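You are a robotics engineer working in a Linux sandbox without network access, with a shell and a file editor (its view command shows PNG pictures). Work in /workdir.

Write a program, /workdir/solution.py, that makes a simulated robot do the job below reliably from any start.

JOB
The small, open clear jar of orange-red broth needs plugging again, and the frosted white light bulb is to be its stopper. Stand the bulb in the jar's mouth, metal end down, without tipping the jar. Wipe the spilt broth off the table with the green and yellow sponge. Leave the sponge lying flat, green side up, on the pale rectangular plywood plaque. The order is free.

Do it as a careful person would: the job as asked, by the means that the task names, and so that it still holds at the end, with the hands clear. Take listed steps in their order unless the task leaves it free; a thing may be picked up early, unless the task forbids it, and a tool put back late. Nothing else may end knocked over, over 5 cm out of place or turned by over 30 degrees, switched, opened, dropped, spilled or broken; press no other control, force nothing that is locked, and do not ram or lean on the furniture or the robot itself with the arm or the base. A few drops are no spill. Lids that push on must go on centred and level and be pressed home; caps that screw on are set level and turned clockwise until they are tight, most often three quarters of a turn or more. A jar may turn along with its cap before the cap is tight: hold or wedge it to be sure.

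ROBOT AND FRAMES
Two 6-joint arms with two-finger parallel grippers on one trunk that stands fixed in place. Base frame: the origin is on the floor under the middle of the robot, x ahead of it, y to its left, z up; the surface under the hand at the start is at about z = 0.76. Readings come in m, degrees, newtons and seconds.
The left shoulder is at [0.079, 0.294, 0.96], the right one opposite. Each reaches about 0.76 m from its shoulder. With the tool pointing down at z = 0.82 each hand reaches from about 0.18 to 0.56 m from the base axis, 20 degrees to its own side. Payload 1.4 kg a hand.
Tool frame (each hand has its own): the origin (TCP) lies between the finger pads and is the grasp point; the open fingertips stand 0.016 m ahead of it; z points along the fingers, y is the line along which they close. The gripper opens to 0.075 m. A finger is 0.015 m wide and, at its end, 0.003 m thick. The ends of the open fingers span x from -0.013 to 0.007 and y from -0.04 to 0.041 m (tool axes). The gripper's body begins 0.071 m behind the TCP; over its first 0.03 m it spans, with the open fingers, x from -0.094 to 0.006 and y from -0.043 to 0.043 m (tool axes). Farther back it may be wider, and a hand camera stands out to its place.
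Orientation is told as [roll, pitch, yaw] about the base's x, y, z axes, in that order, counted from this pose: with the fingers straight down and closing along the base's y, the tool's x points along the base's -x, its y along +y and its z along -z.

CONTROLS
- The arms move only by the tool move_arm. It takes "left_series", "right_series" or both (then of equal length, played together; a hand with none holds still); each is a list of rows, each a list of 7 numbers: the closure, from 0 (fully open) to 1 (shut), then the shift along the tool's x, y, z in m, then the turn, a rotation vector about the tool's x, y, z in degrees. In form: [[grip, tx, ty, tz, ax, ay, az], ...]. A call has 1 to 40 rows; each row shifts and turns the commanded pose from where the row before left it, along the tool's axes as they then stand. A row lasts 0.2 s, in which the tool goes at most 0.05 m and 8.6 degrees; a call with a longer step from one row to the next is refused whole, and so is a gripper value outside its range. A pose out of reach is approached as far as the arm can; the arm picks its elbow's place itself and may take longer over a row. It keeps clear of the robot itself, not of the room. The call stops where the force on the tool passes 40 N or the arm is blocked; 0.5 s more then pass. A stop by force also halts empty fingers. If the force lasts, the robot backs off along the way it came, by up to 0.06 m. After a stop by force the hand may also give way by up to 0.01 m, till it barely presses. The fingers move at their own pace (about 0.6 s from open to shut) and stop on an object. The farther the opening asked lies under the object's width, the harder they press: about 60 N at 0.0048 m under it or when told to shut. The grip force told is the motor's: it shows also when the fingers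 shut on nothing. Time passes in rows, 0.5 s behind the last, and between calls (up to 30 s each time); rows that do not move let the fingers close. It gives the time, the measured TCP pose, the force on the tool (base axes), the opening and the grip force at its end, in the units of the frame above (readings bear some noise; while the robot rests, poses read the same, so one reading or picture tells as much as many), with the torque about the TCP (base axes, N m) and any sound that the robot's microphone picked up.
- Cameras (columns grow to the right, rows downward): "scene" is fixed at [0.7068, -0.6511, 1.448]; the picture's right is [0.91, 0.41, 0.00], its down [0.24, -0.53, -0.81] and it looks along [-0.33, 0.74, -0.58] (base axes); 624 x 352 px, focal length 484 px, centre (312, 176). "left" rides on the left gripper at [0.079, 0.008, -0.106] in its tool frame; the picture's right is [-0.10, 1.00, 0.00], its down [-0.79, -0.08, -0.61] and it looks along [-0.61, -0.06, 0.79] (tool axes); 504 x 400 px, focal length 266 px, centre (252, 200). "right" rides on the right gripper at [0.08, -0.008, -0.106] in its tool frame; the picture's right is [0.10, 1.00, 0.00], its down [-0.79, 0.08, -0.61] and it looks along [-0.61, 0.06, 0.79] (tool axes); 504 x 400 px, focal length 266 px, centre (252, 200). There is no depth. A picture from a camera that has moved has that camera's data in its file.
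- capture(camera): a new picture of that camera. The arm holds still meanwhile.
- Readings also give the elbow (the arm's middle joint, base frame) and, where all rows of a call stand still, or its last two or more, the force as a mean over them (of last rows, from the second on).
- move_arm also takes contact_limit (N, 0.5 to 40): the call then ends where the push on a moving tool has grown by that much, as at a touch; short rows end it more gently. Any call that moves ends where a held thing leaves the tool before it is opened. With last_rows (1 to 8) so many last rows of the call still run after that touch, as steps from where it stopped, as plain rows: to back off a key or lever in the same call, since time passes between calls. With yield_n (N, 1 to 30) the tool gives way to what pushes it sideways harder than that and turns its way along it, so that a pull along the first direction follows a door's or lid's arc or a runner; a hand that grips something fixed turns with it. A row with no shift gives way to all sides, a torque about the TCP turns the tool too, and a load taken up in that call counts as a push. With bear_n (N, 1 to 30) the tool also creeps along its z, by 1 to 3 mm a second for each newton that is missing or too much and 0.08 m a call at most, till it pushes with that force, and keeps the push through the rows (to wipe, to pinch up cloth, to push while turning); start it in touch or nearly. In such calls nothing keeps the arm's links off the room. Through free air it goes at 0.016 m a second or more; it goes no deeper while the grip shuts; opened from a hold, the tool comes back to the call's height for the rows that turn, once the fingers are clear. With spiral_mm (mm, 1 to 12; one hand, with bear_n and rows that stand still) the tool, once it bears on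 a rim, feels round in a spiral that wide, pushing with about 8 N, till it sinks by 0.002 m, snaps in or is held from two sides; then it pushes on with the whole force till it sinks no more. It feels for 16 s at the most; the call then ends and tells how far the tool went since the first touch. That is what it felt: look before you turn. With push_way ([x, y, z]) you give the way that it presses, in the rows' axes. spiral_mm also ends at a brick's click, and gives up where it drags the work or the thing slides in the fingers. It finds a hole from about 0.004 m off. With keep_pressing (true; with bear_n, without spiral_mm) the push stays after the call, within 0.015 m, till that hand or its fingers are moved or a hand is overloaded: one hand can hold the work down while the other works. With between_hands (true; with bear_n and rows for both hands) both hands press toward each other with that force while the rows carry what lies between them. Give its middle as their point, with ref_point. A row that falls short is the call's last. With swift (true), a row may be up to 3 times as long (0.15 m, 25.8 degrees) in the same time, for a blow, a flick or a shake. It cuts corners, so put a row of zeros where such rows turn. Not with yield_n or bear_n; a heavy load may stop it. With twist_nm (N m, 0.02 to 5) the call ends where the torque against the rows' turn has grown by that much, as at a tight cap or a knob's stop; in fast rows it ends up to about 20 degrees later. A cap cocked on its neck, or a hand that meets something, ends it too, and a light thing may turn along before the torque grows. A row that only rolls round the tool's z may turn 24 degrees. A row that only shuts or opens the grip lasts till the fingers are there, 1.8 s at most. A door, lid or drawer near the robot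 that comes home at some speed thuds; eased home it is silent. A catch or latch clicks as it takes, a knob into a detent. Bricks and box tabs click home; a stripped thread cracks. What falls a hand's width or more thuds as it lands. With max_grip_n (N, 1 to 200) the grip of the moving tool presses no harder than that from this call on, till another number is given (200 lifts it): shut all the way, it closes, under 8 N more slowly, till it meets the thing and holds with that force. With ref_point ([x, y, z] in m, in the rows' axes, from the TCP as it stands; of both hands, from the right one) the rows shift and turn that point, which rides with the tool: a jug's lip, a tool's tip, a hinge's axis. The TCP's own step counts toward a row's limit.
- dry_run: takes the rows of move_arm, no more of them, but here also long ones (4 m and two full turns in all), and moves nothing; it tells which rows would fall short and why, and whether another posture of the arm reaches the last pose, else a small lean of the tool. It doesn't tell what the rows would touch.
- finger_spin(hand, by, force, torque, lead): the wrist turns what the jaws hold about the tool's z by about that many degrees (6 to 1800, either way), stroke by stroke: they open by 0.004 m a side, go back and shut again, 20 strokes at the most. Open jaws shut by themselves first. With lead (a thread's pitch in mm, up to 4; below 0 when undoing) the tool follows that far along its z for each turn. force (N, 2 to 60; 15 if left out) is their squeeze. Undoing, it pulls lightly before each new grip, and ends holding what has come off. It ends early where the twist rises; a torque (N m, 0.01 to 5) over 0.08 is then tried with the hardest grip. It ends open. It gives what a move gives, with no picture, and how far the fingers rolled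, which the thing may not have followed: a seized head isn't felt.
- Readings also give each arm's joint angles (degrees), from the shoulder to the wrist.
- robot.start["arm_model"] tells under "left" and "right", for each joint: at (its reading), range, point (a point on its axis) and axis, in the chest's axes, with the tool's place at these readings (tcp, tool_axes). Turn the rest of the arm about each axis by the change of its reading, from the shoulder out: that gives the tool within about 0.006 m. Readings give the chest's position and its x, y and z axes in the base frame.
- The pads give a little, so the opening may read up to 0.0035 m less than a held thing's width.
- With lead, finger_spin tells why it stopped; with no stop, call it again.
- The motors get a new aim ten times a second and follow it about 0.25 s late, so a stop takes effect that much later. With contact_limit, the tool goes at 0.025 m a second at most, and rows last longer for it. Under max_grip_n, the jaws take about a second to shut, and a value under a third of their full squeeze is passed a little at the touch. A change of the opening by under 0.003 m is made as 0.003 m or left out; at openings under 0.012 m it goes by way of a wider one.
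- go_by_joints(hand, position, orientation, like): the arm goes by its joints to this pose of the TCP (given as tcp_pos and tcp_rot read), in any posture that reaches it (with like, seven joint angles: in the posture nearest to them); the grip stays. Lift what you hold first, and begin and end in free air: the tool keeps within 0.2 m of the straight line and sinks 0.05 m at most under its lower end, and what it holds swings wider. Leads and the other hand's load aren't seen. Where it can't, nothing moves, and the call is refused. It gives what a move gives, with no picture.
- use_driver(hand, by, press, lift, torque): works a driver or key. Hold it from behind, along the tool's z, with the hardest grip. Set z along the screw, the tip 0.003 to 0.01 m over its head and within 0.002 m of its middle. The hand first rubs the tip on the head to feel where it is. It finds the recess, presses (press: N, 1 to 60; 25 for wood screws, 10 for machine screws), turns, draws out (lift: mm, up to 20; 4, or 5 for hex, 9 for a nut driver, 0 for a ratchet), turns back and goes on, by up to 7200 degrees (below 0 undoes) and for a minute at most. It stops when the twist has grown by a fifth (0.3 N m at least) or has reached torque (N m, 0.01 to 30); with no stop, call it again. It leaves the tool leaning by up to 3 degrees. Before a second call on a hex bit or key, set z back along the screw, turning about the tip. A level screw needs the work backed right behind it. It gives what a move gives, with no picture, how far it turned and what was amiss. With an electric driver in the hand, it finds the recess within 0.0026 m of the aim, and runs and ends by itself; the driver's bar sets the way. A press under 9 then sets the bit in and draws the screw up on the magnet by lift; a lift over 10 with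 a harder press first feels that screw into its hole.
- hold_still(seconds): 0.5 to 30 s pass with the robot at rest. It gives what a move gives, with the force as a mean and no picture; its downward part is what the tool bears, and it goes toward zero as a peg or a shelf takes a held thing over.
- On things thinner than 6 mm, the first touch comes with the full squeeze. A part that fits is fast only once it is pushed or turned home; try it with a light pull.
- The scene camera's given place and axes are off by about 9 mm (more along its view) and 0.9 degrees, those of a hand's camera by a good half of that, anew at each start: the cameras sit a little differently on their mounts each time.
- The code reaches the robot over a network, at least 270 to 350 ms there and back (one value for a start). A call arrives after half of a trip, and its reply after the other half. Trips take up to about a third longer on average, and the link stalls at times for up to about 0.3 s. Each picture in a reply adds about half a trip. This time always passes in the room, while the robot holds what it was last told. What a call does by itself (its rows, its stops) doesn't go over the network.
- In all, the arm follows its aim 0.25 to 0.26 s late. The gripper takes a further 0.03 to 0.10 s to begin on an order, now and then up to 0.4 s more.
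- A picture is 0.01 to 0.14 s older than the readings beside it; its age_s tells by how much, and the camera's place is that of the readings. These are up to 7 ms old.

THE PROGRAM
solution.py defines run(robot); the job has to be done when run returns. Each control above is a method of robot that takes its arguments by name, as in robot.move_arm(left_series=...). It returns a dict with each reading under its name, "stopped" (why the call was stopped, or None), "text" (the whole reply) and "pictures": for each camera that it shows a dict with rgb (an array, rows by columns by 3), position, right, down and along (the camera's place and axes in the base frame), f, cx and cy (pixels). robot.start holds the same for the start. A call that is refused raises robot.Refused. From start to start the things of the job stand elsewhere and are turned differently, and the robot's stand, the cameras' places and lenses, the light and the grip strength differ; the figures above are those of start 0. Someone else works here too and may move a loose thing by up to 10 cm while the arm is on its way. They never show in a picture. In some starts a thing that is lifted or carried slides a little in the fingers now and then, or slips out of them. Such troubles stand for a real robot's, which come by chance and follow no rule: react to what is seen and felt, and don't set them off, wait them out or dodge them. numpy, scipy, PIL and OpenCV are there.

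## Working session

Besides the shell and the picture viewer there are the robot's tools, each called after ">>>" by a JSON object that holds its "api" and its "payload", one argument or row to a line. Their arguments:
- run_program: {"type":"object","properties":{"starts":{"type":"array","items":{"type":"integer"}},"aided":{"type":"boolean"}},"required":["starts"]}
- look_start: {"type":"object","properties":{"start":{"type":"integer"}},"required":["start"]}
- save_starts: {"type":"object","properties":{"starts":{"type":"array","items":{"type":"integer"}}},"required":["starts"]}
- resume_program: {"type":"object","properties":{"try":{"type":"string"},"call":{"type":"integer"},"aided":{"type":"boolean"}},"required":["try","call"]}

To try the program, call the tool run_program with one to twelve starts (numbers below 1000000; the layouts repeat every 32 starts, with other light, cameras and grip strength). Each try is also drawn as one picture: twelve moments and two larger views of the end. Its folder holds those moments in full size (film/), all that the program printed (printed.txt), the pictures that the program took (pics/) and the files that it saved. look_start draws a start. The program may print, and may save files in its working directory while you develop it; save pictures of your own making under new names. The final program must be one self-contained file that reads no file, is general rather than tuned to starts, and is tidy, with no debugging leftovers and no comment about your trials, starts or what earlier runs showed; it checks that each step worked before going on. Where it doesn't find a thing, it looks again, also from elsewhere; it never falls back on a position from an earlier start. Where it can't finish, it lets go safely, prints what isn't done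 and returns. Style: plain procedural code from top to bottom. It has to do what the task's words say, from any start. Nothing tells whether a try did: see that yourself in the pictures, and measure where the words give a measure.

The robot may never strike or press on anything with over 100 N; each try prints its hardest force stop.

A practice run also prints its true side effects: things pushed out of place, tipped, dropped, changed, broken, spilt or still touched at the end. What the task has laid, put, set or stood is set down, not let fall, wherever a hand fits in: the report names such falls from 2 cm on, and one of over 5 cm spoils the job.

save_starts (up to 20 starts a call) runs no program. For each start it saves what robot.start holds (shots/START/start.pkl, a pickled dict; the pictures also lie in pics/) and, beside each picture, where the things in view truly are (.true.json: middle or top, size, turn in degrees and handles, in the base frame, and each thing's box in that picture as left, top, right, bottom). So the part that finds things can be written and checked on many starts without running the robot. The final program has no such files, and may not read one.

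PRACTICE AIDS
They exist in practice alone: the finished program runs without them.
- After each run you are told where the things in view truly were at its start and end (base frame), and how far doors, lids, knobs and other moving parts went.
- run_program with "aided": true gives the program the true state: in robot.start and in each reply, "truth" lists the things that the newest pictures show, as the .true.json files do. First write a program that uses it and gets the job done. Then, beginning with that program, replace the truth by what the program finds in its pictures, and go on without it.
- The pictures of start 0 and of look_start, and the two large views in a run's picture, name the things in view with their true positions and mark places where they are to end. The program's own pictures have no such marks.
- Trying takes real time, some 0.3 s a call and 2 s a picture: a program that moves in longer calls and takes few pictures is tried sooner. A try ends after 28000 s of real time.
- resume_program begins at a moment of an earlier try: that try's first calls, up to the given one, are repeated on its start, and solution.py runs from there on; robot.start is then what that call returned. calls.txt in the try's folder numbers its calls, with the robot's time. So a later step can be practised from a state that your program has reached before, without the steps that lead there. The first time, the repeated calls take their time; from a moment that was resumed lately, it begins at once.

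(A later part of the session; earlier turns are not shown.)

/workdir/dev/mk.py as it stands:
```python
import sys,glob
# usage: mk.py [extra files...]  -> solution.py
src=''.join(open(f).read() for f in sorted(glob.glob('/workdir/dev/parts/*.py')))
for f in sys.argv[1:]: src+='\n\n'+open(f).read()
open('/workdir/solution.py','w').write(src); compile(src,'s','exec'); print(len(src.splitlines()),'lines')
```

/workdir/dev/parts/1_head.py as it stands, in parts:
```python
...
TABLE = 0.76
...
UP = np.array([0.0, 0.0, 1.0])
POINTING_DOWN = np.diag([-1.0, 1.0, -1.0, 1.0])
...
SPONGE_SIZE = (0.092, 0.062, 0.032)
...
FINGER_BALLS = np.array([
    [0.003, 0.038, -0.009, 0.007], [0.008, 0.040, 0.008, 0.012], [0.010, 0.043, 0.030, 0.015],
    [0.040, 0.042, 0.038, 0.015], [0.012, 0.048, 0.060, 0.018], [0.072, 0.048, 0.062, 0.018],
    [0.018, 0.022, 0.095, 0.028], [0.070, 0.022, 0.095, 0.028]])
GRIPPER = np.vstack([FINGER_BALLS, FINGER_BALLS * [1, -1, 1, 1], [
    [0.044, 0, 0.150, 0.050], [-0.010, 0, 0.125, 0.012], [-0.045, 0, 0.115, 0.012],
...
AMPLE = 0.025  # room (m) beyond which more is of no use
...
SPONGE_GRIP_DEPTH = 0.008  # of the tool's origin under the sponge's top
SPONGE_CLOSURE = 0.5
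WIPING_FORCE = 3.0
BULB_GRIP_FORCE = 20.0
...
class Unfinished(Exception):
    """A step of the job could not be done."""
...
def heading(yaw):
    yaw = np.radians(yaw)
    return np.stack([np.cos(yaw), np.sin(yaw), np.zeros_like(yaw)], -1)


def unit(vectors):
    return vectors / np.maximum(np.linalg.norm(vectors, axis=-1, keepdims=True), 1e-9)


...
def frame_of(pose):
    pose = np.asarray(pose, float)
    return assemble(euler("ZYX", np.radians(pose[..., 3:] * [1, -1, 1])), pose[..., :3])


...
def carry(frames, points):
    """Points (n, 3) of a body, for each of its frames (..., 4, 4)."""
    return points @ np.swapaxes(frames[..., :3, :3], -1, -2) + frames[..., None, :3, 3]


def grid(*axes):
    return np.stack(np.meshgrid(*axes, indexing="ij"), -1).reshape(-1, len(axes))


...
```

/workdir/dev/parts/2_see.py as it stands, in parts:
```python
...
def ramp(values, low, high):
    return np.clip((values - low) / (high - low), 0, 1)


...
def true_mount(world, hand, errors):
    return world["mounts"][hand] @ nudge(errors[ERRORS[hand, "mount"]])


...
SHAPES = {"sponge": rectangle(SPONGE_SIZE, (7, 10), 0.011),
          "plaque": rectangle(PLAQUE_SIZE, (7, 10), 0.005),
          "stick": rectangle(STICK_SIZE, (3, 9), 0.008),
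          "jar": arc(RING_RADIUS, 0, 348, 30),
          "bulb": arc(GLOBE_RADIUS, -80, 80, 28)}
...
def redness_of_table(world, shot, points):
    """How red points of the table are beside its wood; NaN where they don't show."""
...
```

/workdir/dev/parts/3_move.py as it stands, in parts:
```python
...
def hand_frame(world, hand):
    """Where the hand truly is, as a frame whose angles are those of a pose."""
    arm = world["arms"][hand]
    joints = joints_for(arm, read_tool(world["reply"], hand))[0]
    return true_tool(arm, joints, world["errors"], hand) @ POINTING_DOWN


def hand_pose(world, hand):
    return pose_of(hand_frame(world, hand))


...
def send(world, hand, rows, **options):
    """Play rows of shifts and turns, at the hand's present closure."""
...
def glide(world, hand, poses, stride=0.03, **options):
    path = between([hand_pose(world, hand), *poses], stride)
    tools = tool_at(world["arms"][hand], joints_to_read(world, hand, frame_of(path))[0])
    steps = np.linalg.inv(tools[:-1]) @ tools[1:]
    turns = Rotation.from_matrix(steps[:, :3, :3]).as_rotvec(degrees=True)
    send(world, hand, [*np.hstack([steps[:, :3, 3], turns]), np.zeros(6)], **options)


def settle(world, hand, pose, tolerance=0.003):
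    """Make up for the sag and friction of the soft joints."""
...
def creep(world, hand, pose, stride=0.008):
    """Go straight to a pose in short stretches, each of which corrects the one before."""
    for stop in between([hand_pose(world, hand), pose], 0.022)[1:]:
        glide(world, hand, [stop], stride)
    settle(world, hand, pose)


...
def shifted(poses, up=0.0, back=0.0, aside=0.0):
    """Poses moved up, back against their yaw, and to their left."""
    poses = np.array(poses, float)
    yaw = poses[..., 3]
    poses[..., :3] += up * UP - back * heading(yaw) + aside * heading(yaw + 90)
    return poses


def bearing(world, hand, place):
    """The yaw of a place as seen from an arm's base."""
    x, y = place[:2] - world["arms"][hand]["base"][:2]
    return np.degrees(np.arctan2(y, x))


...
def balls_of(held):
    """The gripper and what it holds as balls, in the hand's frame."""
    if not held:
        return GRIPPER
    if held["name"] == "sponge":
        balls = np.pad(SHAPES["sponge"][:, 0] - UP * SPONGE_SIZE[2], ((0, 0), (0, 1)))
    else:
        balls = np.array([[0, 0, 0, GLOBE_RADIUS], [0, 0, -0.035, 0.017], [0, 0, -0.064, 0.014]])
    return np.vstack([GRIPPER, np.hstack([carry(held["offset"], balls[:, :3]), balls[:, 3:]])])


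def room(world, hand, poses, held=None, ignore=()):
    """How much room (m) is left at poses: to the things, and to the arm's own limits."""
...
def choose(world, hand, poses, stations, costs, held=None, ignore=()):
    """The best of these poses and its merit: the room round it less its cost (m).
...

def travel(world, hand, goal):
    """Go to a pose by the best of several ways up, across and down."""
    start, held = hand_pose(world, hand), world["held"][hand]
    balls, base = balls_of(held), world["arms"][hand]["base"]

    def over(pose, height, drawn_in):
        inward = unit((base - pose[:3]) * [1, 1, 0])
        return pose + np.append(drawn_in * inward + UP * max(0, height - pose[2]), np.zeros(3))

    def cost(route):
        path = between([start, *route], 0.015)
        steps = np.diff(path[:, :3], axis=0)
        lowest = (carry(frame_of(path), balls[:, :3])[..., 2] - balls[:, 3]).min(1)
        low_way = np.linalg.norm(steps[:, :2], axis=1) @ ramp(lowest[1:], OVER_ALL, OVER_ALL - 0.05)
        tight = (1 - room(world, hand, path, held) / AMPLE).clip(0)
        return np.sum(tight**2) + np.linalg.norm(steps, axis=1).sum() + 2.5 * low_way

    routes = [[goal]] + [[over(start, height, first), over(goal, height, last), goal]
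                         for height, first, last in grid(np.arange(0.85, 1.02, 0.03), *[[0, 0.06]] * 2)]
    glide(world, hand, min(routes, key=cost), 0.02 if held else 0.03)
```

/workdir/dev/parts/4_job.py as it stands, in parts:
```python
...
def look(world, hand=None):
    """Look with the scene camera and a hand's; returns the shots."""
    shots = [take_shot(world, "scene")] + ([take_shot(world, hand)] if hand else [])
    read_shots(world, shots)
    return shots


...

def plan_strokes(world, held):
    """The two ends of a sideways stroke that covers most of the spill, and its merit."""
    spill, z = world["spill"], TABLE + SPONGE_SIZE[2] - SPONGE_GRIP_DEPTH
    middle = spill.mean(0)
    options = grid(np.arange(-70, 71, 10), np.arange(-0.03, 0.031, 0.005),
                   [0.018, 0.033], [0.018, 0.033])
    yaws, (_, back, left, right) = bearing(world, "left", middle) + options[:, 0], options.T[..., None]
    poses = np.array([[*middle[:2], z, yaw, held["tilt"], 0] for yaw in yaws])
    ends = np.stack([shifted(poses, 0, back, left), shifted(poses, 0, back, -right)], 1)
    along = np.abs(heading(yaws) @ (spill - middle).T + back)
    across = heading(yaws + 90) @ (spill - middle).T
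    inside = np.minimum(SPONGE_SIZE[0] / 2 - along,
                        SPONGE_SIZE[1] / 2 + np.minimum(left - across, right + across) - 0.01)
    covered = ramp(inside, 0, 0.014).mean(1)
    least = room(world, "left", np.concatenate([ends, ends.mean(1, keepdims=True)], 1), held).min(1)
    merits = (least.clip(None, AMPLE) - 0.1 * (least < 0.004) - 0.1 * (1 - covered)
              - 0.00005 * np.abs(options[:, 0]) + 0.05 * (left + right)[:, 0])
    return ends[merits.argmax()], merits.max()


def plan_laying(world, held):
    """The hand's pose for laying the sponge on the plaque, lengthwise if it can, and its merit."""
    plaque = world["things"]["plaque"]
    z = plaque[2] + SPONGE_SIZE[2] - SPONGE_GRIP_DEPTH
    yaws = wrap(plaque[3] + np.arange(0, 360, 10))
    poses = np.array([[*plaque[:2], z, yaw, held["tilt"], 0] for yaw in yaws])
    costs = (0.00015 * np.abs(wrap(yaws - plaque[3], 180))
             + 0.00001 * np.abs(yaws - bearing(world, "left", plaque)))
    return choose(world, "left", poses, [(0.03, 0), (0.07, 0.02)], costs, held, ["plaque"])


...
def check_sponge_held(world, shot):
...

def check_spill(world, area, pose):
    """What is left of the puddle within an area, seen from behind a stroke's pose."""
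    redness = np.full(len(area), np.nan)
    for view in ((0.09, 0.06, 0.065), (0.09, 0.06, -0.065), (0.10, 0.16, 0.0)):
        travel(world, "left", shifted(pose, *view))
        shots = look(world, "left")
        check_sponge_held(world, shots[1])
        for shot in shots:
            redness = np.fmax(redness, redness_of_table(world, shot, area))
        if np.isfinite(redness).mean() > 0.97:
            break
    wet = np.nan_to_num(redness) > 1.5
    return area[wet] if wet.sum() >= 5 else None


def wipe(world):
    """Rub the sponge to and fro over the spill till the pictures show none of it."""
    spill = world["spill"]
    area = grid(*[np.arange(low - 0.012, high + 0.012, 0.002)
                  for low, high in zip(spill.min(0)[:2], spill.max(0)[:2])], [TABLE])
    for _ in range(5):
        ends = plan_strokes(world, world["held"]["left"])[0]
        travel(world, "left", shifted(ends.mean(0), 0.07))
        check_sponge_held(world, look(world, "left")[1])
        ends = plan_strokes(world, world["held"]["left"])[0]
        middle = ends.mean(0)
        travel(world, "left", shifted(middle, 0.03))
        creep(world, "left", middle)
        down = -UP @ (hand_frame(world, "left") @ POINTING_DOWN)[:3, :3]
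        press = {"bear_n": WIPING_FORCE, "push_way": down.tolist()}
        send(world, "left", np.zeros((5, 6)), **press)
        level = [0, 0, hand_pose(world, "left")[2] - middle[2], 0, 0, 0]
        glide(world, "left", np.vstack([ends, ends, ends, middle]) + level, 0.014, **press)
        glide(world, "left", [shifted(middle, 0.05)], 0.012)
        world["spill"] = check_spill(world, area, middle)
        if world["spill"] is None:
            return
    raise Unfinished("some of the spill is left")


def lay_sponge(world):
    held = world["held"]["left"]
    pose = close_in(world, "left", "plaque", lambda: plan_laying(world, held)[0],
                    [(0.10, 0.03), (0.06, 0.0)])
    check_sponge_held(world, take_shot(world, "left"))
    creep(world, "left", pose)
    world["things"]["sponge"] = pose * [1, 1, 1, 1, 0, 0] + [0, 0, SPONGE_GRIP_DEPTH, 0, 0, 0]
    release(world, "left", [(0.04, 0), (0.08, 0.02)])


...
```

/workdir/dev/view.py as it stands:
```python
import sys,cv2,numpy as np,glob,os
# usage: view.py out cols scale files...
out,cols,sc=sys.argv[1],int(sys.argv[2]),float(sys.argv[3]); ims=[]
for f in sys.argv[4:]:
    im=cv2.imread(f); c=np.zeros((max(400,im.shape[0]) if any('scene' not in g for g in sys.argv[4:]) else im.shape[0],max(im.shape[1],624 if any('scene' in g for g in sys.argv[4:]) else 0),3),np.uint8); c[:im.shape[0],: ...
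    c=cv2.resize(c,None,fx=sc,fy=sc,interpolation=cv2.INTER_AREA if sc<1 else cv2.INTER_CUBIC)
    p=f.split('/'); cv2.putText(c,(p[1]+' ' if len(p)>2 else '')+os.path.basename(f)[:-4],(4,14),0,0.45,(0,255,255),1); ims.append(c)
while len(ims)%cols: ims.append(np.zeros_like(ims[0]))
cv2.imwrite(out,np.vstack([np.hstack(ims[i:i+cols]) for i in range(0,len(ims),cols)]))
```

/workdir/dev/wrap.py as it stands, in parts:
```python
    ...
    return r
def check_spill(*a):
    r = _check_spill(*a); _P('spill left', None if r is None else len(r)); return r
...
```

```bash
cd /workdir; cut -c1-170 runs/007_start1/log.txt
```

```text
[0] look s:bu,ja,pl,sp | bu(-1,2) ja(0,-1) pl(2,1) sp(1,-2) 1.0s
[0] > look_around left ['sponge', 'plaque', 'jar', 'bulb']
[1]  mv l 9 [  0.33    0.18    0.979 -24.8    19.6     0.3  ] F [ 3 -2  2] w 0.075 0.1 t 3.7 
[3] look s:bu,ja,pl,sp l:ja,pl,sp | bu(-4,2) ja(-3,0) pl(-2,2) sp(-2,-1) 1.8s
[4]  mv l 6 [  0.397   0.123   0.962 -39.811  30.045  -0.126] F [-4  2 -1] w 0.075 0.1 t 8.6 
[6] look s:bu,ja,pl,sp l:bu,ja,pl | bu(-5,2) ja(-3,1) pl(-2,3) sp(-1,-0) 1.6s
[6] > locate_spill
[7]  mv l 8 [  0.347   0.255   0.929 -10.693  20.833  -0.484] F [ 3 -1  1] w 0.075 0.1 t 13.8 
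[9] look s:bu,ja,pl,sp l:bu,ja,pl,sp | bu(-7,4) ja(-5,1) pl(-4,3) sp(-4,1) 1.7s
[9] > pick_sponge
[10]  mv l 16 [ 0.406  0.137  0.897 63.549 19.805 -0.137] F [0 0 1] w 0.075 0.0 t 21.0 
[12] look s:bu,ja,pl,sp l:sp | bu(-8,4) ja(-5,2) pl(-5,4) sp(-4,0) 1.5s
[13]  mv l 6 [ 0.421  0.159  0.833 63.686 19.989  0.006] F [-2  0  1] w 0.075 0.0 t 25.6 
[15] look s:bu,ja,pl l:sp | bu(-7,3) ja(-4,1) pl(-4,3) sp(-3,-2) 1.6s
[16]  mv l 3 [ 0.421  0.156  0.815 63.32  20.101 -0.156] F [-1 -1  1] w 0.075 0.1 t 29.7 
[17]  mv l 3 [ 0.422  0.158  0.801 63.198 20.111  0.36 ] F [0 0 2] w 0.075 0.1 t 31.4 
[18]  mv l 4 [ 0.423  0.158  0.785 63.015 20.101 -0.03 ] F [-2  1  2] w 0.075 0.0 t 33.0 
[19]  mv l 3 [ 0.423  0.158  0.784 63.019 20.099 -0.128] F [0 0 2] w 0.038 7.8 t 34.7 
[20]  mv l 6 [ 0.417  0.161  0.832 62.349 19.931  1.503] F [ 1  0 -2] w 0.0378 6.8 t 36.7 
[21]    held sponge true-est [ 3.  1. -4.] tilt true 0.0 est [-0.  1.] dyaw 0 ('corners z', [0.807, 0.809, 0.809, 0.807])
[21] > wipe
[22]  mv l 23 [ 0.574  0.155  0.865  4.451 20.838 -0.314] F [-8  2 -2] w 0.0378 6.8 t 42.8 
[23]    held sponge true-est [ 3. -1. -4.] tilt true 0.0 est [ 1. -0.] dyaw 0 ('corners z', [0.841, 0.841, 0.841, 0.84])
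[24]    held sponge true-est [ 3. -1. -4.] tilt true 0.0 est [ 1. -0.] dyaw 0 ('corners z', [0.841, 0.841, 0.841, 0.84])
[24] look s:bu,ja,pl l: | bu(-7,3) ja(-4,1) pl(-4,3) 1.3s
[25]  mv l 4 [ 0.581  0.155  0.819  3.832 20.374  0.013] F [-6  2  0] w 0.0378 7.1 t 46.9 
[26]  mv l 4 [ 0.578  0.156  0.8    3.831 20.272  0.016] F [2 0 0] w 0.0378 7.0 t 48.5 
[27]  mv l 4 [ 0.578  0.155  0.789  3.835 20.468 -0.189] F [-5  1  2] w 0.038 7.1 t 50.2 
[28]  mv l 2 [ 0.578  0.155  0.786  4.137 20.578 -0.296] F [-4  1  2] w 0.038 7.2 t 51.5 
[29]  mv l 2 [ 0.578  0.155  0.786  4.137 20.577 -0.296] F [0 1 3] w 0.038 7.8 t 52.7 
[30]  mv l 5 [ 0.578  0.155  0.785  4.138 20.677 -0.298] F [-4  0  4] w 0.038 7.8 t 54.6 bear_n push_way 
[31]  mv l 25 [ 0.578  0.155  0.781  3.929 20.796  0.502] F [ 5 -2  7] w 0.0382 8.6 t 60.4 bear_n push_way 
[32]  mv l 6 [ 0.563  0.16   0.8    3.887 16.112  1.212] F [ 6 -2 -2] w 0.0378 6.8 t 62.5 
[33]  mv l 7 [ 0.514  0.217  0.879  4.335 20.076 -0.734] F [ 5 -1  0] w 0.0378 6.8 t 64.8 
[34]    held sponge true-est [ 3. -1. -5.] tilt true 0.0 est [ 0. -1.] dyaw 1 ('corners z', [0.854, 0.853, 0.854, 0.854])
[35]    held sponge true-est [ 3. -1. -5.] tilt true 0.0 est [ 0. -1.] dyaw 1 ('corners z', [0.854, 0.853, 0.854, 0.854])
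[35] look s:bu,ja,pl l:st | bu(-7,3) ja(-4,1) pl(-4,3) st(-4,0) 1.4s
[36]  mv l 12 [ 0.52   0.087  0.886  3.748 21.094 -0.85 ] F [-6  4  0] w 0.0378 7.3 t 70.7 
[37]    held sponge true-est [ 4.  0. -4.] tilt true 0.0 est [ 1. -1.] dyaw 0 ('corners z', [0.862, 0.861, 0.861, 0.862])
[38]    held sponge true-est [ 4.  0. -4.] tilt true 0.0 est [ 1. -1.] dyaw 0 ('corners z', [0.862, 0.861, 0.861, 0.862])
[38] look s:bu,pl l:ja | bu(-7,3) ja(-3,1) pl(-4,3) 1.3s
[38] spill left 70
[39]  mv l 11 [ 0.587  0.126  0.852 -8.608 20.172  0.327] F [-7  2  0] w 0.0378 7.0 t 76.3 
[40]    held sponge true-est [ 2. -0. -4.] tilt true 0.0 est [0. 0.] dyaw 0 ('corners z', [0.828, 0.828, 0.827, 0.827])
[41]    held sponge true-est [ 2. -0. -4.] tilt true 0.0 est [0. 0.] dyaw 0 ('corners z', [0.828, 0.828, 0.827, 0.827])
[41] look s:bu,pl l: | bu(-7,3) pl(-4,3) 1.4s
[42]  mv l 11 [ 0.586  0.127  0.814 -9.106 20.16   0.11 ] F [-9  3  0] w 0.0378 6.8 t 82.1 
[43]  mv l 3 [ 0.586  0.126  0.8   -9.108 19.965  0.215] F [-9  2  1] w 0.0378 6.7 t 83.6 
[44]  mv l 4 [ 0.589  0.125  0.788 -9.005 20.262  0.007] F [-9  3  2] w 0.038 7.0 t 85.2 
[45]  mv l 2 [ 0.589  0.125  0.786 -9.002 20.562 -0.   ] F [ 3 -2  3] w 0.038 7.5 t 86.5 
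[46]  mv l 2 [ 0.589  0.125  0.784 -9.002 20.558 -0.1  ] F [ 6 -3  3] w 0.038 7.7 t 87.7 
[47]  mv l 5 [ 0.589  0.125  0.783 -9.001 20.659 -0.103] F [ 4 -2  4] w 0.0382 7.6 t 89.6 bear_n push_way 
[48]  mv l 25 [ 0.589  0.124  0.781 -9.004 20.577  0.4  ] F [ 4 -3  7] w 0.0382 8.7 t 95.5 bear_n push_way 
[49]  mv l 6 [ 0.577  0.129  0.804 -8.927 17.063 -0.12 ] F [-3  0 -2] w 0.0378 6.7 t 97.5 
[50]  mv l 7 [ 0.539  0.201  0.873 -9.013 19.309 -0.056] F [ 6 -1  0] w 0.0378 6.9 t 99.8 
[51]    held sponge true-est [ 2. -2. -5.] tilt true 0.0 est [-1. -0.] dyaw 0 ('corners z', [0.847, 0.849, 0.848, 0.847])
[52]    held sponge true-est [ 2. -2. -5.] tilt true 0.0 est [-1. -0.] dyaw 0 ('corners z', [0.847, 0.849, 0.848, 0.847])
[52] look s:bu,ja,pl l: | bu(-7,3) ja(-4,1) pl(-4,3) 1.6s
[53]  mv l 12 [ 0.519  0.071  0.889 -9.089 21.245 -0.875] F [1 0 3] w 0.0378 6.9 t 105.5 
[54]    held sponge true-est [ 3. -0. -5.] tilt true 0.0 est [ 1. -1.] dyaw 0 ('corners z', [0.864, 0.864, 0.863, 0.865])
[55]    held sponge true-est [ 3. -0. -5.] tilt true 0.0 est [ 1. -1.] dyaw 0 ('corners z', [0.864, 0.864, 0.863, 0.865])
[55] look s:bu l:st | bu(-7,3) st(-2,-3) 1.4s
[55] spill left None
[55] > lay_sponge
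[56]  mv l 20 [   0.38    -0.025    0.886 -101.021   18.959   -0.535] F [ 4 -4  1] w 0.0378 6.8 t 112.8 
[57]  mv l 3 [   0.38    -0.025    0.888 -101.425   19.344   -0.758] F [ 1 -1 -2] w 0.0378 6.9 t 114.2 
[58]  mv l 2 [   0.38    -0.028    0.898 -101.886   20.162    0.11 ] F [ 1 -2 -1] w 0.0378 6.9 t 115.5 
[59]    held sponge true-est [-0. -1. -5.] tilt true 0.0 est [0. 0.] dyaw 0 ('corners z', [0.874, 0.872, 0.872, 0.872])
[60]    held sponge true-est [-0. -1. -5.] tilt true 0.0 est [0. 0.] dyaw 0 ('corners z', [0.874, 0.872, 0.872, 0.872])
[60] look s:bu,ja,pl l:bu | bu(-6,2) ja(-4,-0) pl(-3,2) 1.5s
[61]  mv l 6 [   0.376   -0.062    0.871 -102.558   21.549    1.389] F [1 1 2] w 0.0378 6.3 t 120.2 
[62]  mv l 3 [   0.375   -0.057    0.855 -101.33    20.023   -0.026] F [1 0 1] w 0.0378 6.7 t 121.6 
[63]    held sponge true-est [ 2. -2. -5.] tilt true 0.0 est [ 0. -0.] dyaw -0 ('corners z', [0.831, 0.829, 0.829, 0.829])
[64]    held sponge true-est [ 2. -2. -5.] tilt true 0.0 est [ 0. -0.] dyaw -0 ('corners z', [0.831, 0.829, 0.829, 0.829])
[64] look s:bu,ja,pl l: | bu(-6,2) ja(-4,-0) pl(-3,1) 1.7s
[65]    held sponge true-est [ 2. -1. -5.] tilt true 0.0 est [0. 0.] dyaw -0 ('corners z', [0.831, 0.829, 0.829, 0.829])
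[66]  mv l 4 [   0.375   -0.058    0.836 -101.361   20.05     0.033] F [0 0 2] w 0.0378 6.8 t 126.4 
[67]  mv l 4 [   0.376   -0.058    0.815 -101.361   20.05     0.033] F [0 0 2] w 0.0378 7.1 t 128.1 
[68]  mv l 4 [   0.375   -0.058    0.801 -101.161   20.056    0.041] F [-2  2  3] w 0.038 7.0 t 129.7 
[69]  mv l 2 [   0.375   -0.058    0.799 -101.158   20.059    0.14 ] F [-2  3  3] w 0.038 7.1 t 130.9 
[69] > release left [(0.04, 0), (0.08, 0.02)]
[70]  mv l 3 [   0.376   -0.058    0.795 -101.165   20.051   -0.061] F [-2  1  2] w 0.075 0.0 t 132.6 
[71]  mv l 11 [   0.375   -0.035    0.859 -100.434   18.676   -1.56 ] F [ 1 -1 -2] w 0.075 0.0 t 135.7 
[72]    TRUTH MOVED sponge [ 0.377 -0.059  0.842 78.623  0.   ] -> [ 0.377 -0.059  0.788 79.695  0.   ]
[73] look s:bu,ja,sp l:sp | bu(-4,1) ja(-3,-1) sp(-2,1) 1.9s
[74]  mv l 20 [  0.281   0.36    0.99  -14.72   15.824  -0.69 ] F [ 0 -1 -2] w 0.075 0.1 t 143.5 
[74] > look_around right ['jar', 'bulb']
[75]  mv r 11 [ 0.3   -0.221  0.98  30.    24.6    0.2  ] F [ 3 -1  1] w 0.075 0.0 t 147.4 
[77] look s:bu,ja,sp r:bu,ja,sp,st | bu(-5,1) ja(-3,-1) sp(-3,0) st(-1,-0) 2.0s
[78]  mv r 7 [ 0.416 -0.239  0.948 49.335 39.869  0.2  ] F [-5  1 -1] w 0.075 0.0 t 152.7 
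[80] look s:bu,ja,sp r:bu,ja,sp,st | bu(-4,1) ja(-3,-1) sp(-3,-0) st(-4,-3) 2.1s
[80] > pick_bulb right
[81]  mv r 7 [ 0.441 -0.17   0.961 19.866 45.01  -0.195] F [-2 -2 -1] w 0.075 0.1 t 158.5 
[83] look s:bu,ja,sp r:bu,ja,st | bu(-4,0) ja(-3,-2) sp(-3,-1) st(-1,-0) 1.6s
[84]  mv r 4 [ 0.484 -0.155  0.91  18.974 45.239 -0.186] F [-5 -3  0] w 0.075 0.0 t 162.8 
[86] look s:bu,ja,sp r:bu,ja,st | bu(-4,0) ja(-2,-2) sp(-2,-1) st(-1,0) 1.8s
[87]  mv r 5 [ 0.502 -0.148  0.875 19.362 45.735 -0.251] F [0 0 2] w 0.075 0.1 t 167.5 
[88]  mv r 4 [ 0.51  -0.145  0.853 18.884 44.535  0.117] F [-5 -2  1] w 0.075 0.1 t 169.2 
[89]  mv r 4 [ 0.526 -0.14   0.841 18.771 45.034  0.136] F [-4 -1  0] w 0.075 0.1 t 170.8 
[90]  mv r 3 [ 0.528 -0.139  0.841 18.86  45.436  0.052] F [-4 -1  0] w 0.0588 16.7 t 173.3 max_grip_n 
[91]  mv r 4 [ 0.524 -0.141  0.85  18.801 43.935  0.093] F [-1  0 -3] w 0.0588 16.7 t 175.0 
[92]  mv r 6 [ 0.527 -0.14   0.886 18.877 44.836  0.027] F [ 0 -1 -3] w 0.0588 16.9 t 177.1 
[93]  mv r 6 [ 0.526 -0.141  0.939 19.077 45.13   0.027] F [ 0  0 -2] w 0.0588 16.3 t 179.1 
[93] > seat_bulb right
[94]  mv r 15 [ 0.384  0.006  0.983 40.674 45.507 -0.826] F [ 0  1 -2] w 0.0588 16.7 t 183.1 
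[95]    held bulb true-est [3. 5. 0.] tilt true 1.0 est [ 0. -1.]  
[96]    held bulb true-est [3. 5. 0.] tilt true 1.0 est [ 0. -1.]  
[96] look s:ja,sp r:ja,st | ja(-2,-2) sp(-2,-1) st(-1,-0) 1.6s
[97]  mv r 8 [ 0.468  0.015  0.968 39.363 46.771  0.381] F [0 1 2] w 0.0588 17.2 t 188.2 
[98]  mv r 3 [ 0.468  0.012  0.953 39.518 45.165  0.301] F [-1 -1 -1] w 0.0588 16.9 t 189.6 
[99]    held bulb true-est [4. 4. 0.] tilt true 0.0 est [-0.  0.]  
[100]    held bulb true-est [4. 4. 0.] tilt true 0.0 est [-0.  0.]  
[100] look s:ja r:ja,st | ja(-2,-1) st(5,-3) 1.4s
[101]  mv r 7 [ 0.509  0.044  0.951 39.866 45.851  0.116] F [0 1 1] w 0.0588 16.8 t 194.4 
[102]    held bulb true-est [3. 2. 0.] tilt true 1.0 est [0. 0.]  
[103]    held bulb true-est [3. 2. 0.] tilt true 1.0 est [0. 0.]  
[103] look s:ja r:st | ja(-2,-1) st(3,4) 1.3s
[104]  mv r 2 [ 0.508  0.045  0.948 40.09  45.418 -0.228] F [ 0 -1  2] w 0.0588 16.4 t 198.0 
[105]  mv r 4 [ 0.508  0.045  0.932 40.089 45.418 -0.227] F [0 0 2] w 0.0588 17.2 t 199.7 
[106]  mv r 4 [ 0.508  0.045  0.916 39.993 45.121 -0.233] F [0 0 1] w 0.0588 16.5 t 201.3 
[107]    held bulb true-est [ 4. -1. -1.] tilt true 1.0 est [-0. -0.]  
[108]    held bulb true-est [ 4. -1. -1.] tilt true 1.0 est [-0. -0.]  
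[108] look s:ja r:ja,st | ja(-1,-0) st(-3,3) 1.3s
[109]  mv r 4 [ 0.509  0.044  0.896 40.071 45.092  0.007] F [-3 -2  1] w 0.0588 17.1 t 205.3 
[110]  mv r 3 [ 0.509  0.045  0.882 40.163 45.394 -0.082] F [1 0 2] w 0.0588 16.9 t 206.8 
[111]    held bulb true-est [4. 1. 2.] tilt true 1.0 est [-0. -0.]  
[111] > release right [(np.float64(0.04210218192898963), np.float64(0.04274817278923462)), (0.08, 0.08)]
[112]  mv r 3 [ 0.509  0.046  0.88  39.852 45.501 -0.167] F [ 2 -1  2] w 0.0748 0.0 t 209.0 
[113]  mv r 14 [ 0.449 -0.003  0.953 39.961 45.688  0.122] F [5 4 1] w 0.0748 0.0 t 212.6 
[114]    TRUTH MOVED bulb [  0.511   0.044   0.859 -69.      1.   ] -> [  0.508   0.045   0.856 -71.      1.   ]
[115] look s:bu,sp r:bu,ja,st | bu(-1,-0) ja(-1,-0) sp(-1,-0) st(-3,2) 1.6s
[116]  mv r 17 [ 0.268 -0.423  0.982 -0.121 14.708 -0.306] F [ 0  2 -2] w 0.0748 0.1 t 219.6 
```

```bash
cd /workdir; ls runs/007_start1/pics | grep left.png | tr '\n' ' '; python dev/view.py dev/m0.png 4 0.65 $(ls runs/007_start1/pics/*left.png | sed -n '7,14p')
```

```text
000_left.png 003_left.png 006_left.png 009_left.png 013_left.png 016_left.png 024_left.png 028_left.png 042_left.png 046_left.png 050_left.png 064_left.png 068_left.png 074_left.png 078_left.png 079_left.png 088_left.png 
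```

View /workdir/dev/m0.png

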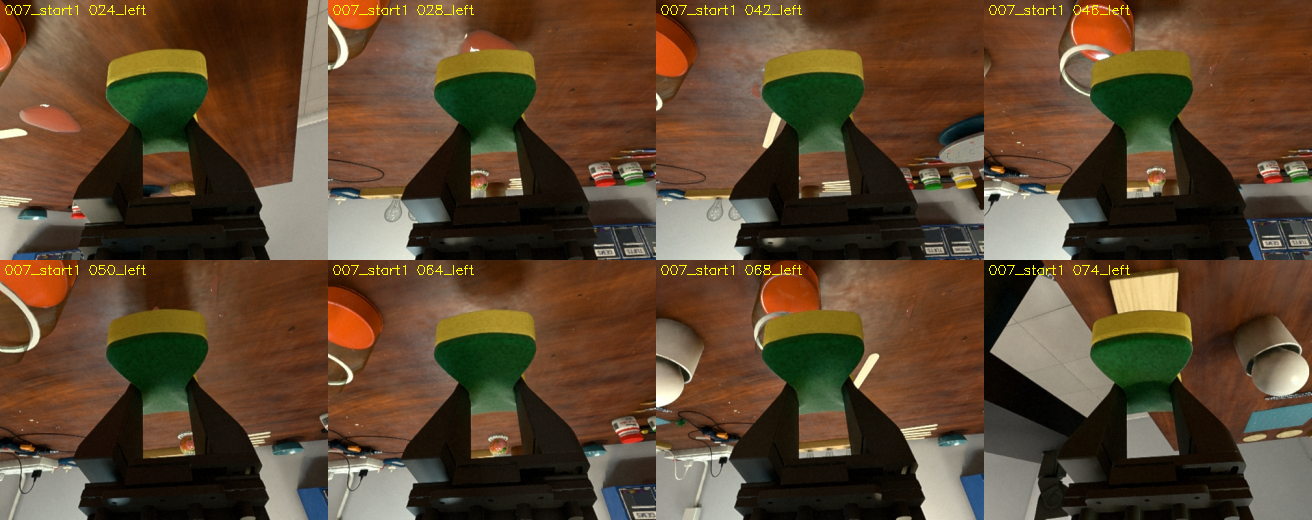

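```bash
cd /workdir/dev; python - <<'EOF'
p='parts/3_move.py'; s=open(p).read()
s=s.replace('''def travel(world, hand, goal):''','''def share_in_view(world, hand, poses, points):
    """For each pose, the share of these points that the hand's camera sees past the hand."""
    held = world["held"][hand]
    camera = POINTING_DOWN @ true_mount(world, hand, world["errors"])
    balls = np.vstack([GRIPPER[:-3], np.zeros((0, 4)) if not held else balls_of(held)[len(GRIPPER):]])
    centres = carry(np.linalg.inv(camera), balls[:, :3])
    widths = np.arcsin(balls[:, 3].clip(0.012) / np.linalg.norm(centres, axis=1))
    rays = unit(carry(np.linalg.inv(frame_of(poses) @ camera), points))
    in_picture = np.all(np.abs(rays[..., :2]) < rays[..., 2:] * [0.88, 0.69], -1)
    return np.mean(in_picture & np.all(rays @ unit(centres).T < np.cos(widths), -1), -1)


def choose_view(world, hand, pose, points):
    """A pose near this one, with room round it, from which the hand's camera sees the points."""
    options = grid([0.07, 0.1, 0.13, 0.16], np.arange(-0.03, 0.16, 0.03),
                   np.arange(-0.12, 0.13, 0.03), [-25, 0, 25])
    poses = shifted(np.tile(pose, (len(options), 1)), *options.T[:3, :, None])
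    poses[:, 3] += options[:, 3]
    costs = (0.05 * (1 - share_in_view(world, hand, poses, points))
             + 0.05 * np.linalg.norm(options[:, :3], axis=1) + 0.00005 * np.abs(options[:, 3]))
    return choose(world, hand, poses, [(-0.01, 0)], costs, world["held"][hand])[0]


def travel(world, hand, goal):''')
s=s.replace('''        balls = np.pad(SHAPES["sponge"][:, 0] - UP * SPONGE_SIZE[2], ((0, 0), (0, 1)))
''','''        sole = np.pad(SHAPES["sponge"][:, 0] - UP * SPONGE_SIZE[2], ((0, 0), (0, 1)))
        balls = np.vstack([sole, grid([-0.03, 0, 0.03], [-0.016, 0, 0.016], [-0.014], [0.017])])
''')
s=s.replace('''    balls = np.vstack([GRIPPER[:-3], np.zeros((0, 4)) if not held else balls_of(held)[len(GRIPPER):]])
''','''    balls = balls_of(world["held"][hand])[CAMERA_BALLS:]
''').replace('''    held = world["held"][hand]
    camera = POINTING_DOWN''','''    camera = POINTING_DOWN''')
open(p,'w').write(s)

p='parts/1_head.py'; s=open(p).read()
a=s.index('GRIPPER = np.vstack'); b=s.index('AMPLE =')
s=s[:a]+'''CAMERA_BALLS = np.array([[-0.082, 0, 0.108, 0.023], [-0.045, 0, 0.115, 0.012],
                         [-0.010, 0, 0.125, 0.012]])
GRIPPER = np.vstack([CAMERA_BALLS, FINGER_BALLS, FINGER_BALLS * [1, -1, 1, 1],
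                     [0.044, 0, 0.150, 0.050]])
'''+s[b:]
s=s.replace('WIPING_FORCE = 3.0','WIPING_FORCE = 2.5')
open(p,'w').write(s)
p='parts/3_move.py'; s=open(p).read(); s=s.replace('[CAMERA_BALLS:]','[len(CAMERA_BALLS):]'); open(p,'w').write(s)

p='parts/4_job.py'; s=open(p).read()
a=s.index('def plan_strokes('); b=s.index('def plan_laying(')
s=s[:a]+'''def plan_strokes(world, held):
    """A sideways stroke from beside the spill across most of it: its ends and its merit."""
    spill, z = world["spill"], TABLE + SPONGE_SIZE[2] - SPONGE_GRIP_DEPTH
    middle = spill.mean(0)
    options = grid(np.arange(-60, 61, 10), np.arange(-0.03, 0.031, 0.005), [-1, 1], [0.02, 0.03, 0.04])
    yaws, (_, back, side, beyond) = bearing(world, "left", middle) + options[:, 0], options.T[..., None]
    along = np.abs(heading(yaws) @ (spill - middle).T + back)
    across = side * (heading(yaws + 90) @ (spill - middle).T)
    before = across.max(1, keepdims=True) + SPONGE_SIZE[1] / 2
    inside = np.minimum(SPONGE_SIZE[0] / 2 - along, 0.02 + beyond + across)
    poses = np.array([[*middle[:2], z, yaw, held["tilt"], 0] for yaw in yaws])
    stops = np.stack([shifted(poses, 0, back, side * aside)
                      for aside in (before, -beyond, before + 0.015, 0)], 1)
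    least = room(world, "left", stops, held).min(1).clip(None, AMPLE)
    merits = (least - 0.1 * (least < 0.004) - 0.1 * (1 - ramp(inside, 0, 0.014).mean(1))
              - 0.00005 * np.abs(options[:, 0]) + 0.1 * options[:, 3])
    return stops[merits.argmax(), :2], merits.max()


'''+s[b:]
a=s.index('def check_spill('); b=s.index('def lay_sponge(')
s=s[:a]+'''def check_spill(world, area, pose):
    """What is left of the puddle within an area, or None."""
    redness = np.full(len(area), np.nan)
    for _ in range(3):
        unseen = area[np.isnan(redness)]
        travel(world, "left", choose_view(world, "left", pose, unseen[::1 + len(unseen) // 40]))
        shots = look(world, "left")
        check_sponge_held(world, shots[1])
        for shot in shots:
            redness = np.fmax(redness, redness_of_table(world, shot, area))
        if np.isfinite(redness).mean() > 0.97:
            break
    wet = np.nan_to_num(redness) > 1.5
    return area[wet] if wet.sum() >= 5 else None


def rub(world, start, turn):
    """Press the sponge on the table at one pose and rub it to another and back, twice."""
    travel(world, "left", shifted(start, 0.03))
    creep(world, "left", start)
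    down = -UP @ (hand_frame(world, "left") @ POINTING_DOWN)[:3, :3]
    press = {"bear_n": WIPING_FORCE, "push_way": down.tolist()}
    send(world, "left", np.zeros((5, 6)), **press)
    for end in (turn, start, turn, start):
        way = unit(end[:2] - hand_pose(world, "left")[:2])
        for _ in range(4):
            pose = hand_pose(world, "left")
            if way @ (end[:2] - pose[:2]) < 0.005:
                break
            glide(world, "left", [np.append(end[:2], pose[2:])], 0.012, **press)
    pose = hand_pose(world, "left")
    glide(world, "left", [pose + np.pad(np.append(-0.015 * way, 0.05), (0, 3))], 0.012)
    settle(world, "left", shifted(start, 0.05), 0.008)


def wipe(world):
    """Rub the sponge to and fro over the spill till the pictures show none of it."""
    spill, held = world["spill"], world["held"]["left"]
    area = (spill[:, None] + np.pad(grid(*[[-0.008, 0, 0.008]] * 2), ((0, 0), (0, 1)))).reshape(-1, 3)
    area = np.unique(area.round(4), axis=0)
    for _ in range(5):
        travel(world, "left", shifted(plan_strokes(world, held)[0][0], 0.07))
        check_sponge_held(world, look(world, "left")[1])
        start, turn = plan_strokes(world, held)[0]
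        rub(world, start, turn)
        world["spill"] = check_spill(world, area, start)
        if world["spill"] is None:
            return
    raise Unfinished("some of the spill is left")


'''+s[b:]
open(p,'w').write(s)
EOF
cd ..; python dev/mk.py dev/wrap.py; cat > dev/lg.sh <<'EOF'
#!/bin/bash
# compact log: drop moves and held lines
grep -v -e '  mv ' -e ' held ' "$1/log.txt" | cut -c1-${2:-150}
EOF
chmod +x dev/lg.sh
```

```text
1181 lines
```

>>> {"api": "run_program", "payload": {
  "starts": [1,3,6,7],
  "aided": true
}}

```text
start 1: the program ran to its end; ended at 197 s after 106 calls; force stops 0; side effects: none; picture: runs/008_start1/film.png
truly, at the start (base frame, m): frosted bulb middle [0.53, -0.14, 0.817], turned -90.0 degrees; bead jar top [0.508, 0.045, 0.764], turned 108.0 degrees; sponge middle [0.425, 0.16, 0.776]; plywood plaque top [0.378, -0.059, 0.772], turned -9.0 degrees; bead jar middle [0.508, 0.045, 0.809], turned 108.0 degrees; plywood plaque middle [0.378, -0.059, 0.766], turned 79.0 degrees; white mixing cup middle [0.53, -0.14, 0.79], turned -90.0 degrees; tweezers arm middle [0.651, -0.384, 0.764], turned to -0.0 degrees (shut 0.0, open 4.0); tweezers middle [0.661, -0.377, 0.764], turned -90.0 degrees
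truly, at the end (base frame, m): frosted bulb middle [0.508, 0.045, 0.856], turned -70.0 degrees; sponge middle [0.376, -0.059, 0.788]; plywood plaque top [0.378, -0.059, 0.772], turned -9.0 degrees; bead jar middle [0.508, 0.045, 0.809], turned 109.0 degrees; white mixing cup middle [0.53, -0.14, 0.79], turned -90.0 degrees; plywood plaque middle [0.378, -0.059, 0.766], turned 79.0 degrees; tweezers arm middle [0.651, -0.384, 0.764], turned to -0.0 degrees (shut 0.0, open 4.0); tweezers middle [0.661, -0.377, 0.764], turned -90.0 degrees
truly, parts that move: tweezers arm turns from 0 (shut) to 4 (open) degrees: -0 at the start, -0 to -0 on the way, -0 at the end; turntable plate turns from 0 (shut) to 360 (open) degrees: -0 at the start, -0 to -0 on the way, -0 at the end; glue gun trigger turns from 0 (shut) to 20 (open) degrees: -0 at the start, -0 to -0 on the way, -0 at the end
sponge on plaque True

start 3: the program ran to its end; ended at 184 s after 104 calls; force stops 0; side effects: none; picture: runs/008_start3/film.png
truly, at the start (base frame, m): frosted bulb middle [0.48, -0.09, 0.817], turned -90.0 degrees; bead jar top [0.474, 0.007, 0.764], turned 82.0 degrees; sponge middle [0.374, 0.167, 0.776]; plywood plaque top [0.322, -0.029, 0.772], turned -6.0 degrees; plywood plaque middle [0.322, -0.029, 0.766], turned 82.0 degrees; bead jar middle [0.474, 0.007, 0.809], turned 82.0 degrees; tweezers arm middle [0.601, -0.335, 0.764], turned to -0.0 degrees (shut 0.0, open 4.0); tweezers middle [0.611, -0.327, 0.764], turned -90.0 degrees; white mixing cup middle [0.48, -0.09, 0.79], turned -90.0 degrees; hard rubber glue board middle [0.64, -0.51, 0.761], turned -88.0 degrees
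truly, at the end (base frame, m): frosted bulb middle [0.474, 0.007, 0.856], turned -102.0 degrees; bead jar top [0.474, 0.007, 0.764], turned 82.0 degrees; sponge middle [0.319, -0.028, 0.788]; plywood plaque top [0.322, -0.029, 0.772], turned -6.0 degrees; tweezers arm middle [0.601, -0.335, 0.764], turned to -0.0 degrees (shut 0.0, open 4.0); tweezers middle [0.611, -0.327, 0.764], turned -90.0 degrees; white mixing cup middle [0.48, -0.09, 0.79], turned -90.0 degrees; hard rubber glue board middle [0.64, -0.51, 0.761], turned -88.0 degrees; plywood plaque middle [0.322, -0.029, 0.766], turned 82.0 degrees
truly, parts that move: tweezers arm turns from 0 (shut) to 4 (open) degrees: -0 at the start, -0 to -0 on the way, -0 at the end
sponge on plaque True

start 6: the program ran to its end; ended at 38 s after 20 calls; force stops 0; side effects: sponge is still touched; sponge was laid on the spill, not wiped over it; picture: runs/008_start6/film.png
truly, at the start (base frame, m): frosted bulb middle [0.53, -0.14, 0.817], turned -90.0 degrees; bead jar top [0.635, -0.064, 0.764], turned -154.0 degrees; sponge middle [0.344, 0.15, 0.776]; plywood plaque top [0.42, -0.099, 0.772], turned -20.0 degrees; plywood plaque middle [0.42, -0.099, 0.766], turned 68.0 degrees; white mixing cup middle [0.53, -0.14, 0.79], turned -90.0 degrees; bead jar middle [0.635, -0.064, 0.809], turned -154.0 degrees
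truly, at the end (base frame, m): frosted bulb middle [0.53, -0.14, 0.817], turned -90.0 degrees; bead jar top [0.635, -0.064, 0.764], turned -154.0 degrees; sponge middle [0.342, 0.152, 0.796]; plywood plaque top [0.42, -0.099, 0.772], turned -20.0 degrees; plywood plaque middle [0.42, -0.099, 0.766], turned 68.0 degrees; white mixing cup middle [0.53, -0.14, 0.79], turned -90.0 degrees; bead jar middle [0.635, -0.064, 0.809], turned -154.0 degrees; wide craft stick middle [0.714, 0.113, 0.761], turned -23.0 degrees
stopped in row 3 (left hand): the held thing left the tool; the commanded pose is now the measured one

start 7: the program ran to its end; ended at 36 s after 20 calls; force stops 0; side effects: sponge is still touched; sponge was laid on the spill, not wiped over it; picture: runs/008_start7/film.png
truly, at the start (base frame, m): frosted bulb middle [0.48, -0.09, 0.817], turned -90.0 degrees; bead jar top [0.602, 0.089, 0.764], turned -6.0 degrees; sponge middle [0.5, 0.315, 0.776]; plywood plaque top [0.444, 0.024, 0.772], turned 123.0 degrees; plywood plaque middle [0.444, 0.024, 0.766], turned -149.0 degrees; bead jar middle [0.602, 0.089, 0.809], turned -6.0 degrees; tweezers arm middle [0.601, -0.335, 0.764], turned to -0.0 degrees (shut 0.0, open 4.0); tweezers middle [0.611, -0.327, 0.764], turned -90.0 degrees; white mixing cup middle [0.48, -0.09, 0.79], turned -90.0 degrees; wide craft stick middle [0.664, 0.163, 0.761], turned -23.0 degrees; hard rubber glue board middle [0.64, -0.51, 0.761], turned -88.0 degrees
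truly, at the end (base frame, m): frosted bulb middle [0.48, -0.09, 0.817], turned -90.0 degrees; bead jar top [0.602, 0.089, 0.764], turned -6.0 degrees; sponge middle [0.501, 0.315, 0.777]; plywood plaque top [0.444, 0.024, 0.772], turned 123.0 degrees; wide craft stick middle [0.664, 0.163, 0.761], turned -23.0 degrees; bead jar middle [0.602, 0.089, 0.809], turned -6.0 degrees; plywood plaque middle [0.444, 0.024, 0.766], turned -149.0 degrees; turntable plate middle [0.68, 0.6, 0.803], turned to -0.0 degrees (shut 0.0, open 360.0); painting turntable middle [0.68, 0.6, 0.779], turned -90.0 degrees; sanding block middle [0.555, 0.66, 0.775], turned -90.0 degrees; tweezers arm middle [0.601, -0.335, 0.764], turned to -0.0 degrees (shut 0.0, open 4.0); tweezers middle [0.611, -0.327, 0.764], turned -90.0 degrees; white mixing cup middle [0.48, -0.09, 0.79], turned -90.0 degrees; hard rubber glue board middle [0.64, -0.51, 0.761], turned -88.0 degrees
truly, parts that move: tweezers arm turns from 0 (shut) to 4 (open) degrees: -0 at the start, -0 to -0 on the way, -0 at the end; turntable plate turns from 0 (shut) to 360 (open) degrees: -0 at the start, -0 to -0 on the way, -0 at the end
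stopped in row 3 (left hand): the held thing left the tool; the commanded pose is now the measured one
```

```bash
cd /workdir; tail -9 runs/008_start6/log.txt | cut -c1-170; tail -9 runs/008_start7/log.txt | cut -c1-170; grep -A32 '> wipe' runs/008_start3/log.txt | grep -v held | cut -c1-130; python dev/view.py dev/m0.png 4 0.65 $(ls runs/008_start6/film/* | tail -2) $(ls runs/008_start7/film/* | tail -2); ls runs/008_start6/film
```

```text
[12] look s:bu,ja,pl,sp l:bu,pl,sp | bu(-7,4) ja(-7,2) pl(-6,6) sp(-4,4) 2.2s
[13]  mv l 6 [  0.341   0.154   0.834 -16.66   40.094   0.418] F [-1 -1  3] w 0.0752 0.1 t 25.4 
[15] look s:bu,ja,pl,sp l:pl,sp | bu(-8,4) ja(-8,2) pl(-7,6) sp(-4,4) 2.7s
[16]  mv l 4 [  0.341   0.153   0.817 -16.926  39.626   0.493] F [-1 -1  2] w 0.0752 0.0 t 30.6 
[17]  mv l 4 [  0.34    0.154   0.801 -16.846  40.145   0.031] F [ 0 -1  2] w 0.0752 0.0 t 32.3 
[18]  mv l 4 [  0.338   0.155   0.782 -17.122  39.538   0.091] F [ 0 -1  1] w 0.0752 0.0 t 33.9 
[19]  mv l 3 [  0.339   0.154   0.783 -16.837  39.953  -0.183] F [-1 -1  3] w 0.0376 9.1 t 35.7 
[20]  mv l 7 [  0.335   0.156   0.805 -17.097  38.938   0.049] F [0 0 1] w 0.0376 8.1 t 37.5 stopped in row 3 (left hand): the held thing left the tool; the commanded pos
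[20] !! pick_sponge Setback stopped in row 3 (left hand): the held thing left the tool; the commanded pose is now the measured one
[11]  mv l 2 [ 0.464  0.294  0.89  37.265 29.565  0.383] F [-1  0  0] w 0.075 0.0 t 22.0 
[13] look s:bu,ja,pl,sp,st l:sp,st | bu(-9,-4) ja(-10,-5) pl(-9,-4) sp(-10,-6) st(-11,-3) 1.2s
[14]  mv l 6 [ 0.492  0.31   0.838 37.9   30.697  0.064] F [-1 -1  2] w 0.075 0.1 t 26.3 
[16] look s:bu,ja,pl,sp,st l:sp | bu(-9,-4) ja(-10,-5) pl(-10,-4) sp(-10,-6) st(-12,-4) 1.6s
[17]  mv l 4 [ 0.491  0.309  0.821 37.756 30.396 -0.014] F [ 0 -1  2] w 0.075 0.0 t 30.1 
[18]  mv l 4 [ 0.49   0.31   0.803 37.756 30.395 -0.014] F [ 0 -1  3] w 0.075 0.0 t 31.8 
[19]  mv l 4 [ 0.491  0.309  0.784 37.465 30.081 -0.214] F [2 0 2] w 0.075 0.1 t 33.4 
[20]  mv l 3 [ 0.493  0.309  0.785 37.163 30.371 -0.111] F [ 0 -1  1] w 0.0374 7.5 t 35.4 stopped in row 3 (left hand): the held thing left the tool; the commanded pose i
[20] !! pick_sponge Setback stopped in row 3 (left hand): the held thing left the tool; the commanded pose is now the measured one
[21] > wipe
[22]  mv l 22 [  0.523   0.14    0.87  -12.069  21.362  -0.31 ] F [0 0 2] w 0.0379 6.8 t 42.0 
[24] look s:bu,ja,pl,st l:ja | bu(-4,2) ja(-2,1) pl(-2,3) st(-5,-1) 1.1s
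[25]  mv l 4 [  0.519   0.144   0.812 -11.452  19.955   0.039] F [-5  2  0] w 0.0379 6.5 t 45.9 
[26]  mv l 3 [  0.522   0.143   0.801 -11.452  20.154   0.04 ] F [2 0 2] w 0.0379 6.9 t 47.3 
[27]  mv l 4 [  0.521   0.143   0.788 -11.452  20.455  -0.059] F [1 0 4] w 0.0379 7.6 t 48.9 
[28]  mv l 2 [  0.521   0.142   0.787 -11.753  20.454   0.044] F [-1  1  4] w 0.0379 7.8 t 50.1 
[29]  mv l 2 [  0.521   0.143   0.786 -12.055  20.453   0.149] F [-6  2  5] w 0.0379 7.9 t 51.3 
[30]  mv l 5 [  0.521   0.142   0.785 -12.055  20.453   0.148] F [-4  1  6] w 0.0379 7.8 t 53.1 bear_n push_way 
[31]  mv l 10 [  0.544   0.223   0.783 -12.218  21.723  -2.778] F [ 2 -4  6] w 0.0379 7.3 t 55.9 bear_n push_way 
[32]  mv l 3 [  0.545   0.234   0.782 -12.334  22.818  -3.843] F [ 7 -6  5] w 0.0379 8.4 t 57.3 bear_n push_way 
[33]  mv l 2 [  0.544   0.244   0.781 -12.244  23.712  -3.722] F [ 6 -5  4] w 0.0379 8.2 t 58.5 bear_n push_way 
[34]  mv l 10 [  0.533   0.19    0.78  -11.976  24.518   4.929] F [0 6 7] w 0.0379 8.0 t 61.3 bear_n push_way 
[35]  mv l 6 [  0.516   0.138   0.781 -11.638  24.34    3.826] F [-2  6  5] w 0.0379 7.7 t 63.3 bear_n push_way 
[36]  mv l 10 [  0.531   0.191   0.779 -12.105  23.949  -4.615] F [-1 -5  6] w 0.0379 8.2 t 66.1 bear_n push_way 
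[37]  mv l 6 [  0.54    0.248   0.78  -12.248  24.008  -3.414] F [-2 -4  6] w 0.0379 8.4 t 68.1 bear_n push_way 
[38]  mv l 10 [  0.531   0.189   0.779 -11.975  24.02    4.525] F [-2  5  7] w 0.0379 8.2 t 70.9 bear_n push_way 
[39]  mv l 5 [  0.517   0.138   0.781 -11.84   23.942   3.43 ] F [-4  5  7] w 0.0379 7.8 t 72.7 bear_n push_way 
[40]  mv l 6 [  0.493   0.139   0.794 -12.149  17.254   0.712] F [ 0  0 -3] w 0.0379 7.1 t 74.8 
[41]  mv l 6 [  0.523   0.142   0.838 -11.452  20.355  -0.159] F [-1  0 -2] w 0.0379 6.6 t 76.8 
[42]  mv l 13 [  0.457   0.126   0.866 -36.661  21.252   0.246] F [2 0 2] w 0.0379 7.1 t 80.3 
[44] look s:bu,ja,pl,st l:bu,ja,st | bu(-3,2) ja(-3,1) pl(-2,3) st(-4,-2) 1.3s
[44] spill left None
[44] > lay_sponge
[45]  mv l 19 [  0.325   0.006   0.896 -98.556  19.995  -0.028] F [-2  2  2] w 0.0379 7.0 t 87.2 
[47] look s:bu,ja,pl,st l:bu | bu(-3,1) ja(-3,0) pl(-2,3) st(-5,-1) 1.3s
[48]  mv l 6 [  0.319  -0.027   0.856 -98.674  20.438  -0.279] F [-1  1  1] w 0.0379 7.1 t 91.5 
00_0s.png
01_4s.png
02_9s.png
03_14s.png
04_14s.png
05_20s.png
06_20s.png
07_20s.png
08_26s.png
09_32s.png
10_38s.png
11_38s.png
```

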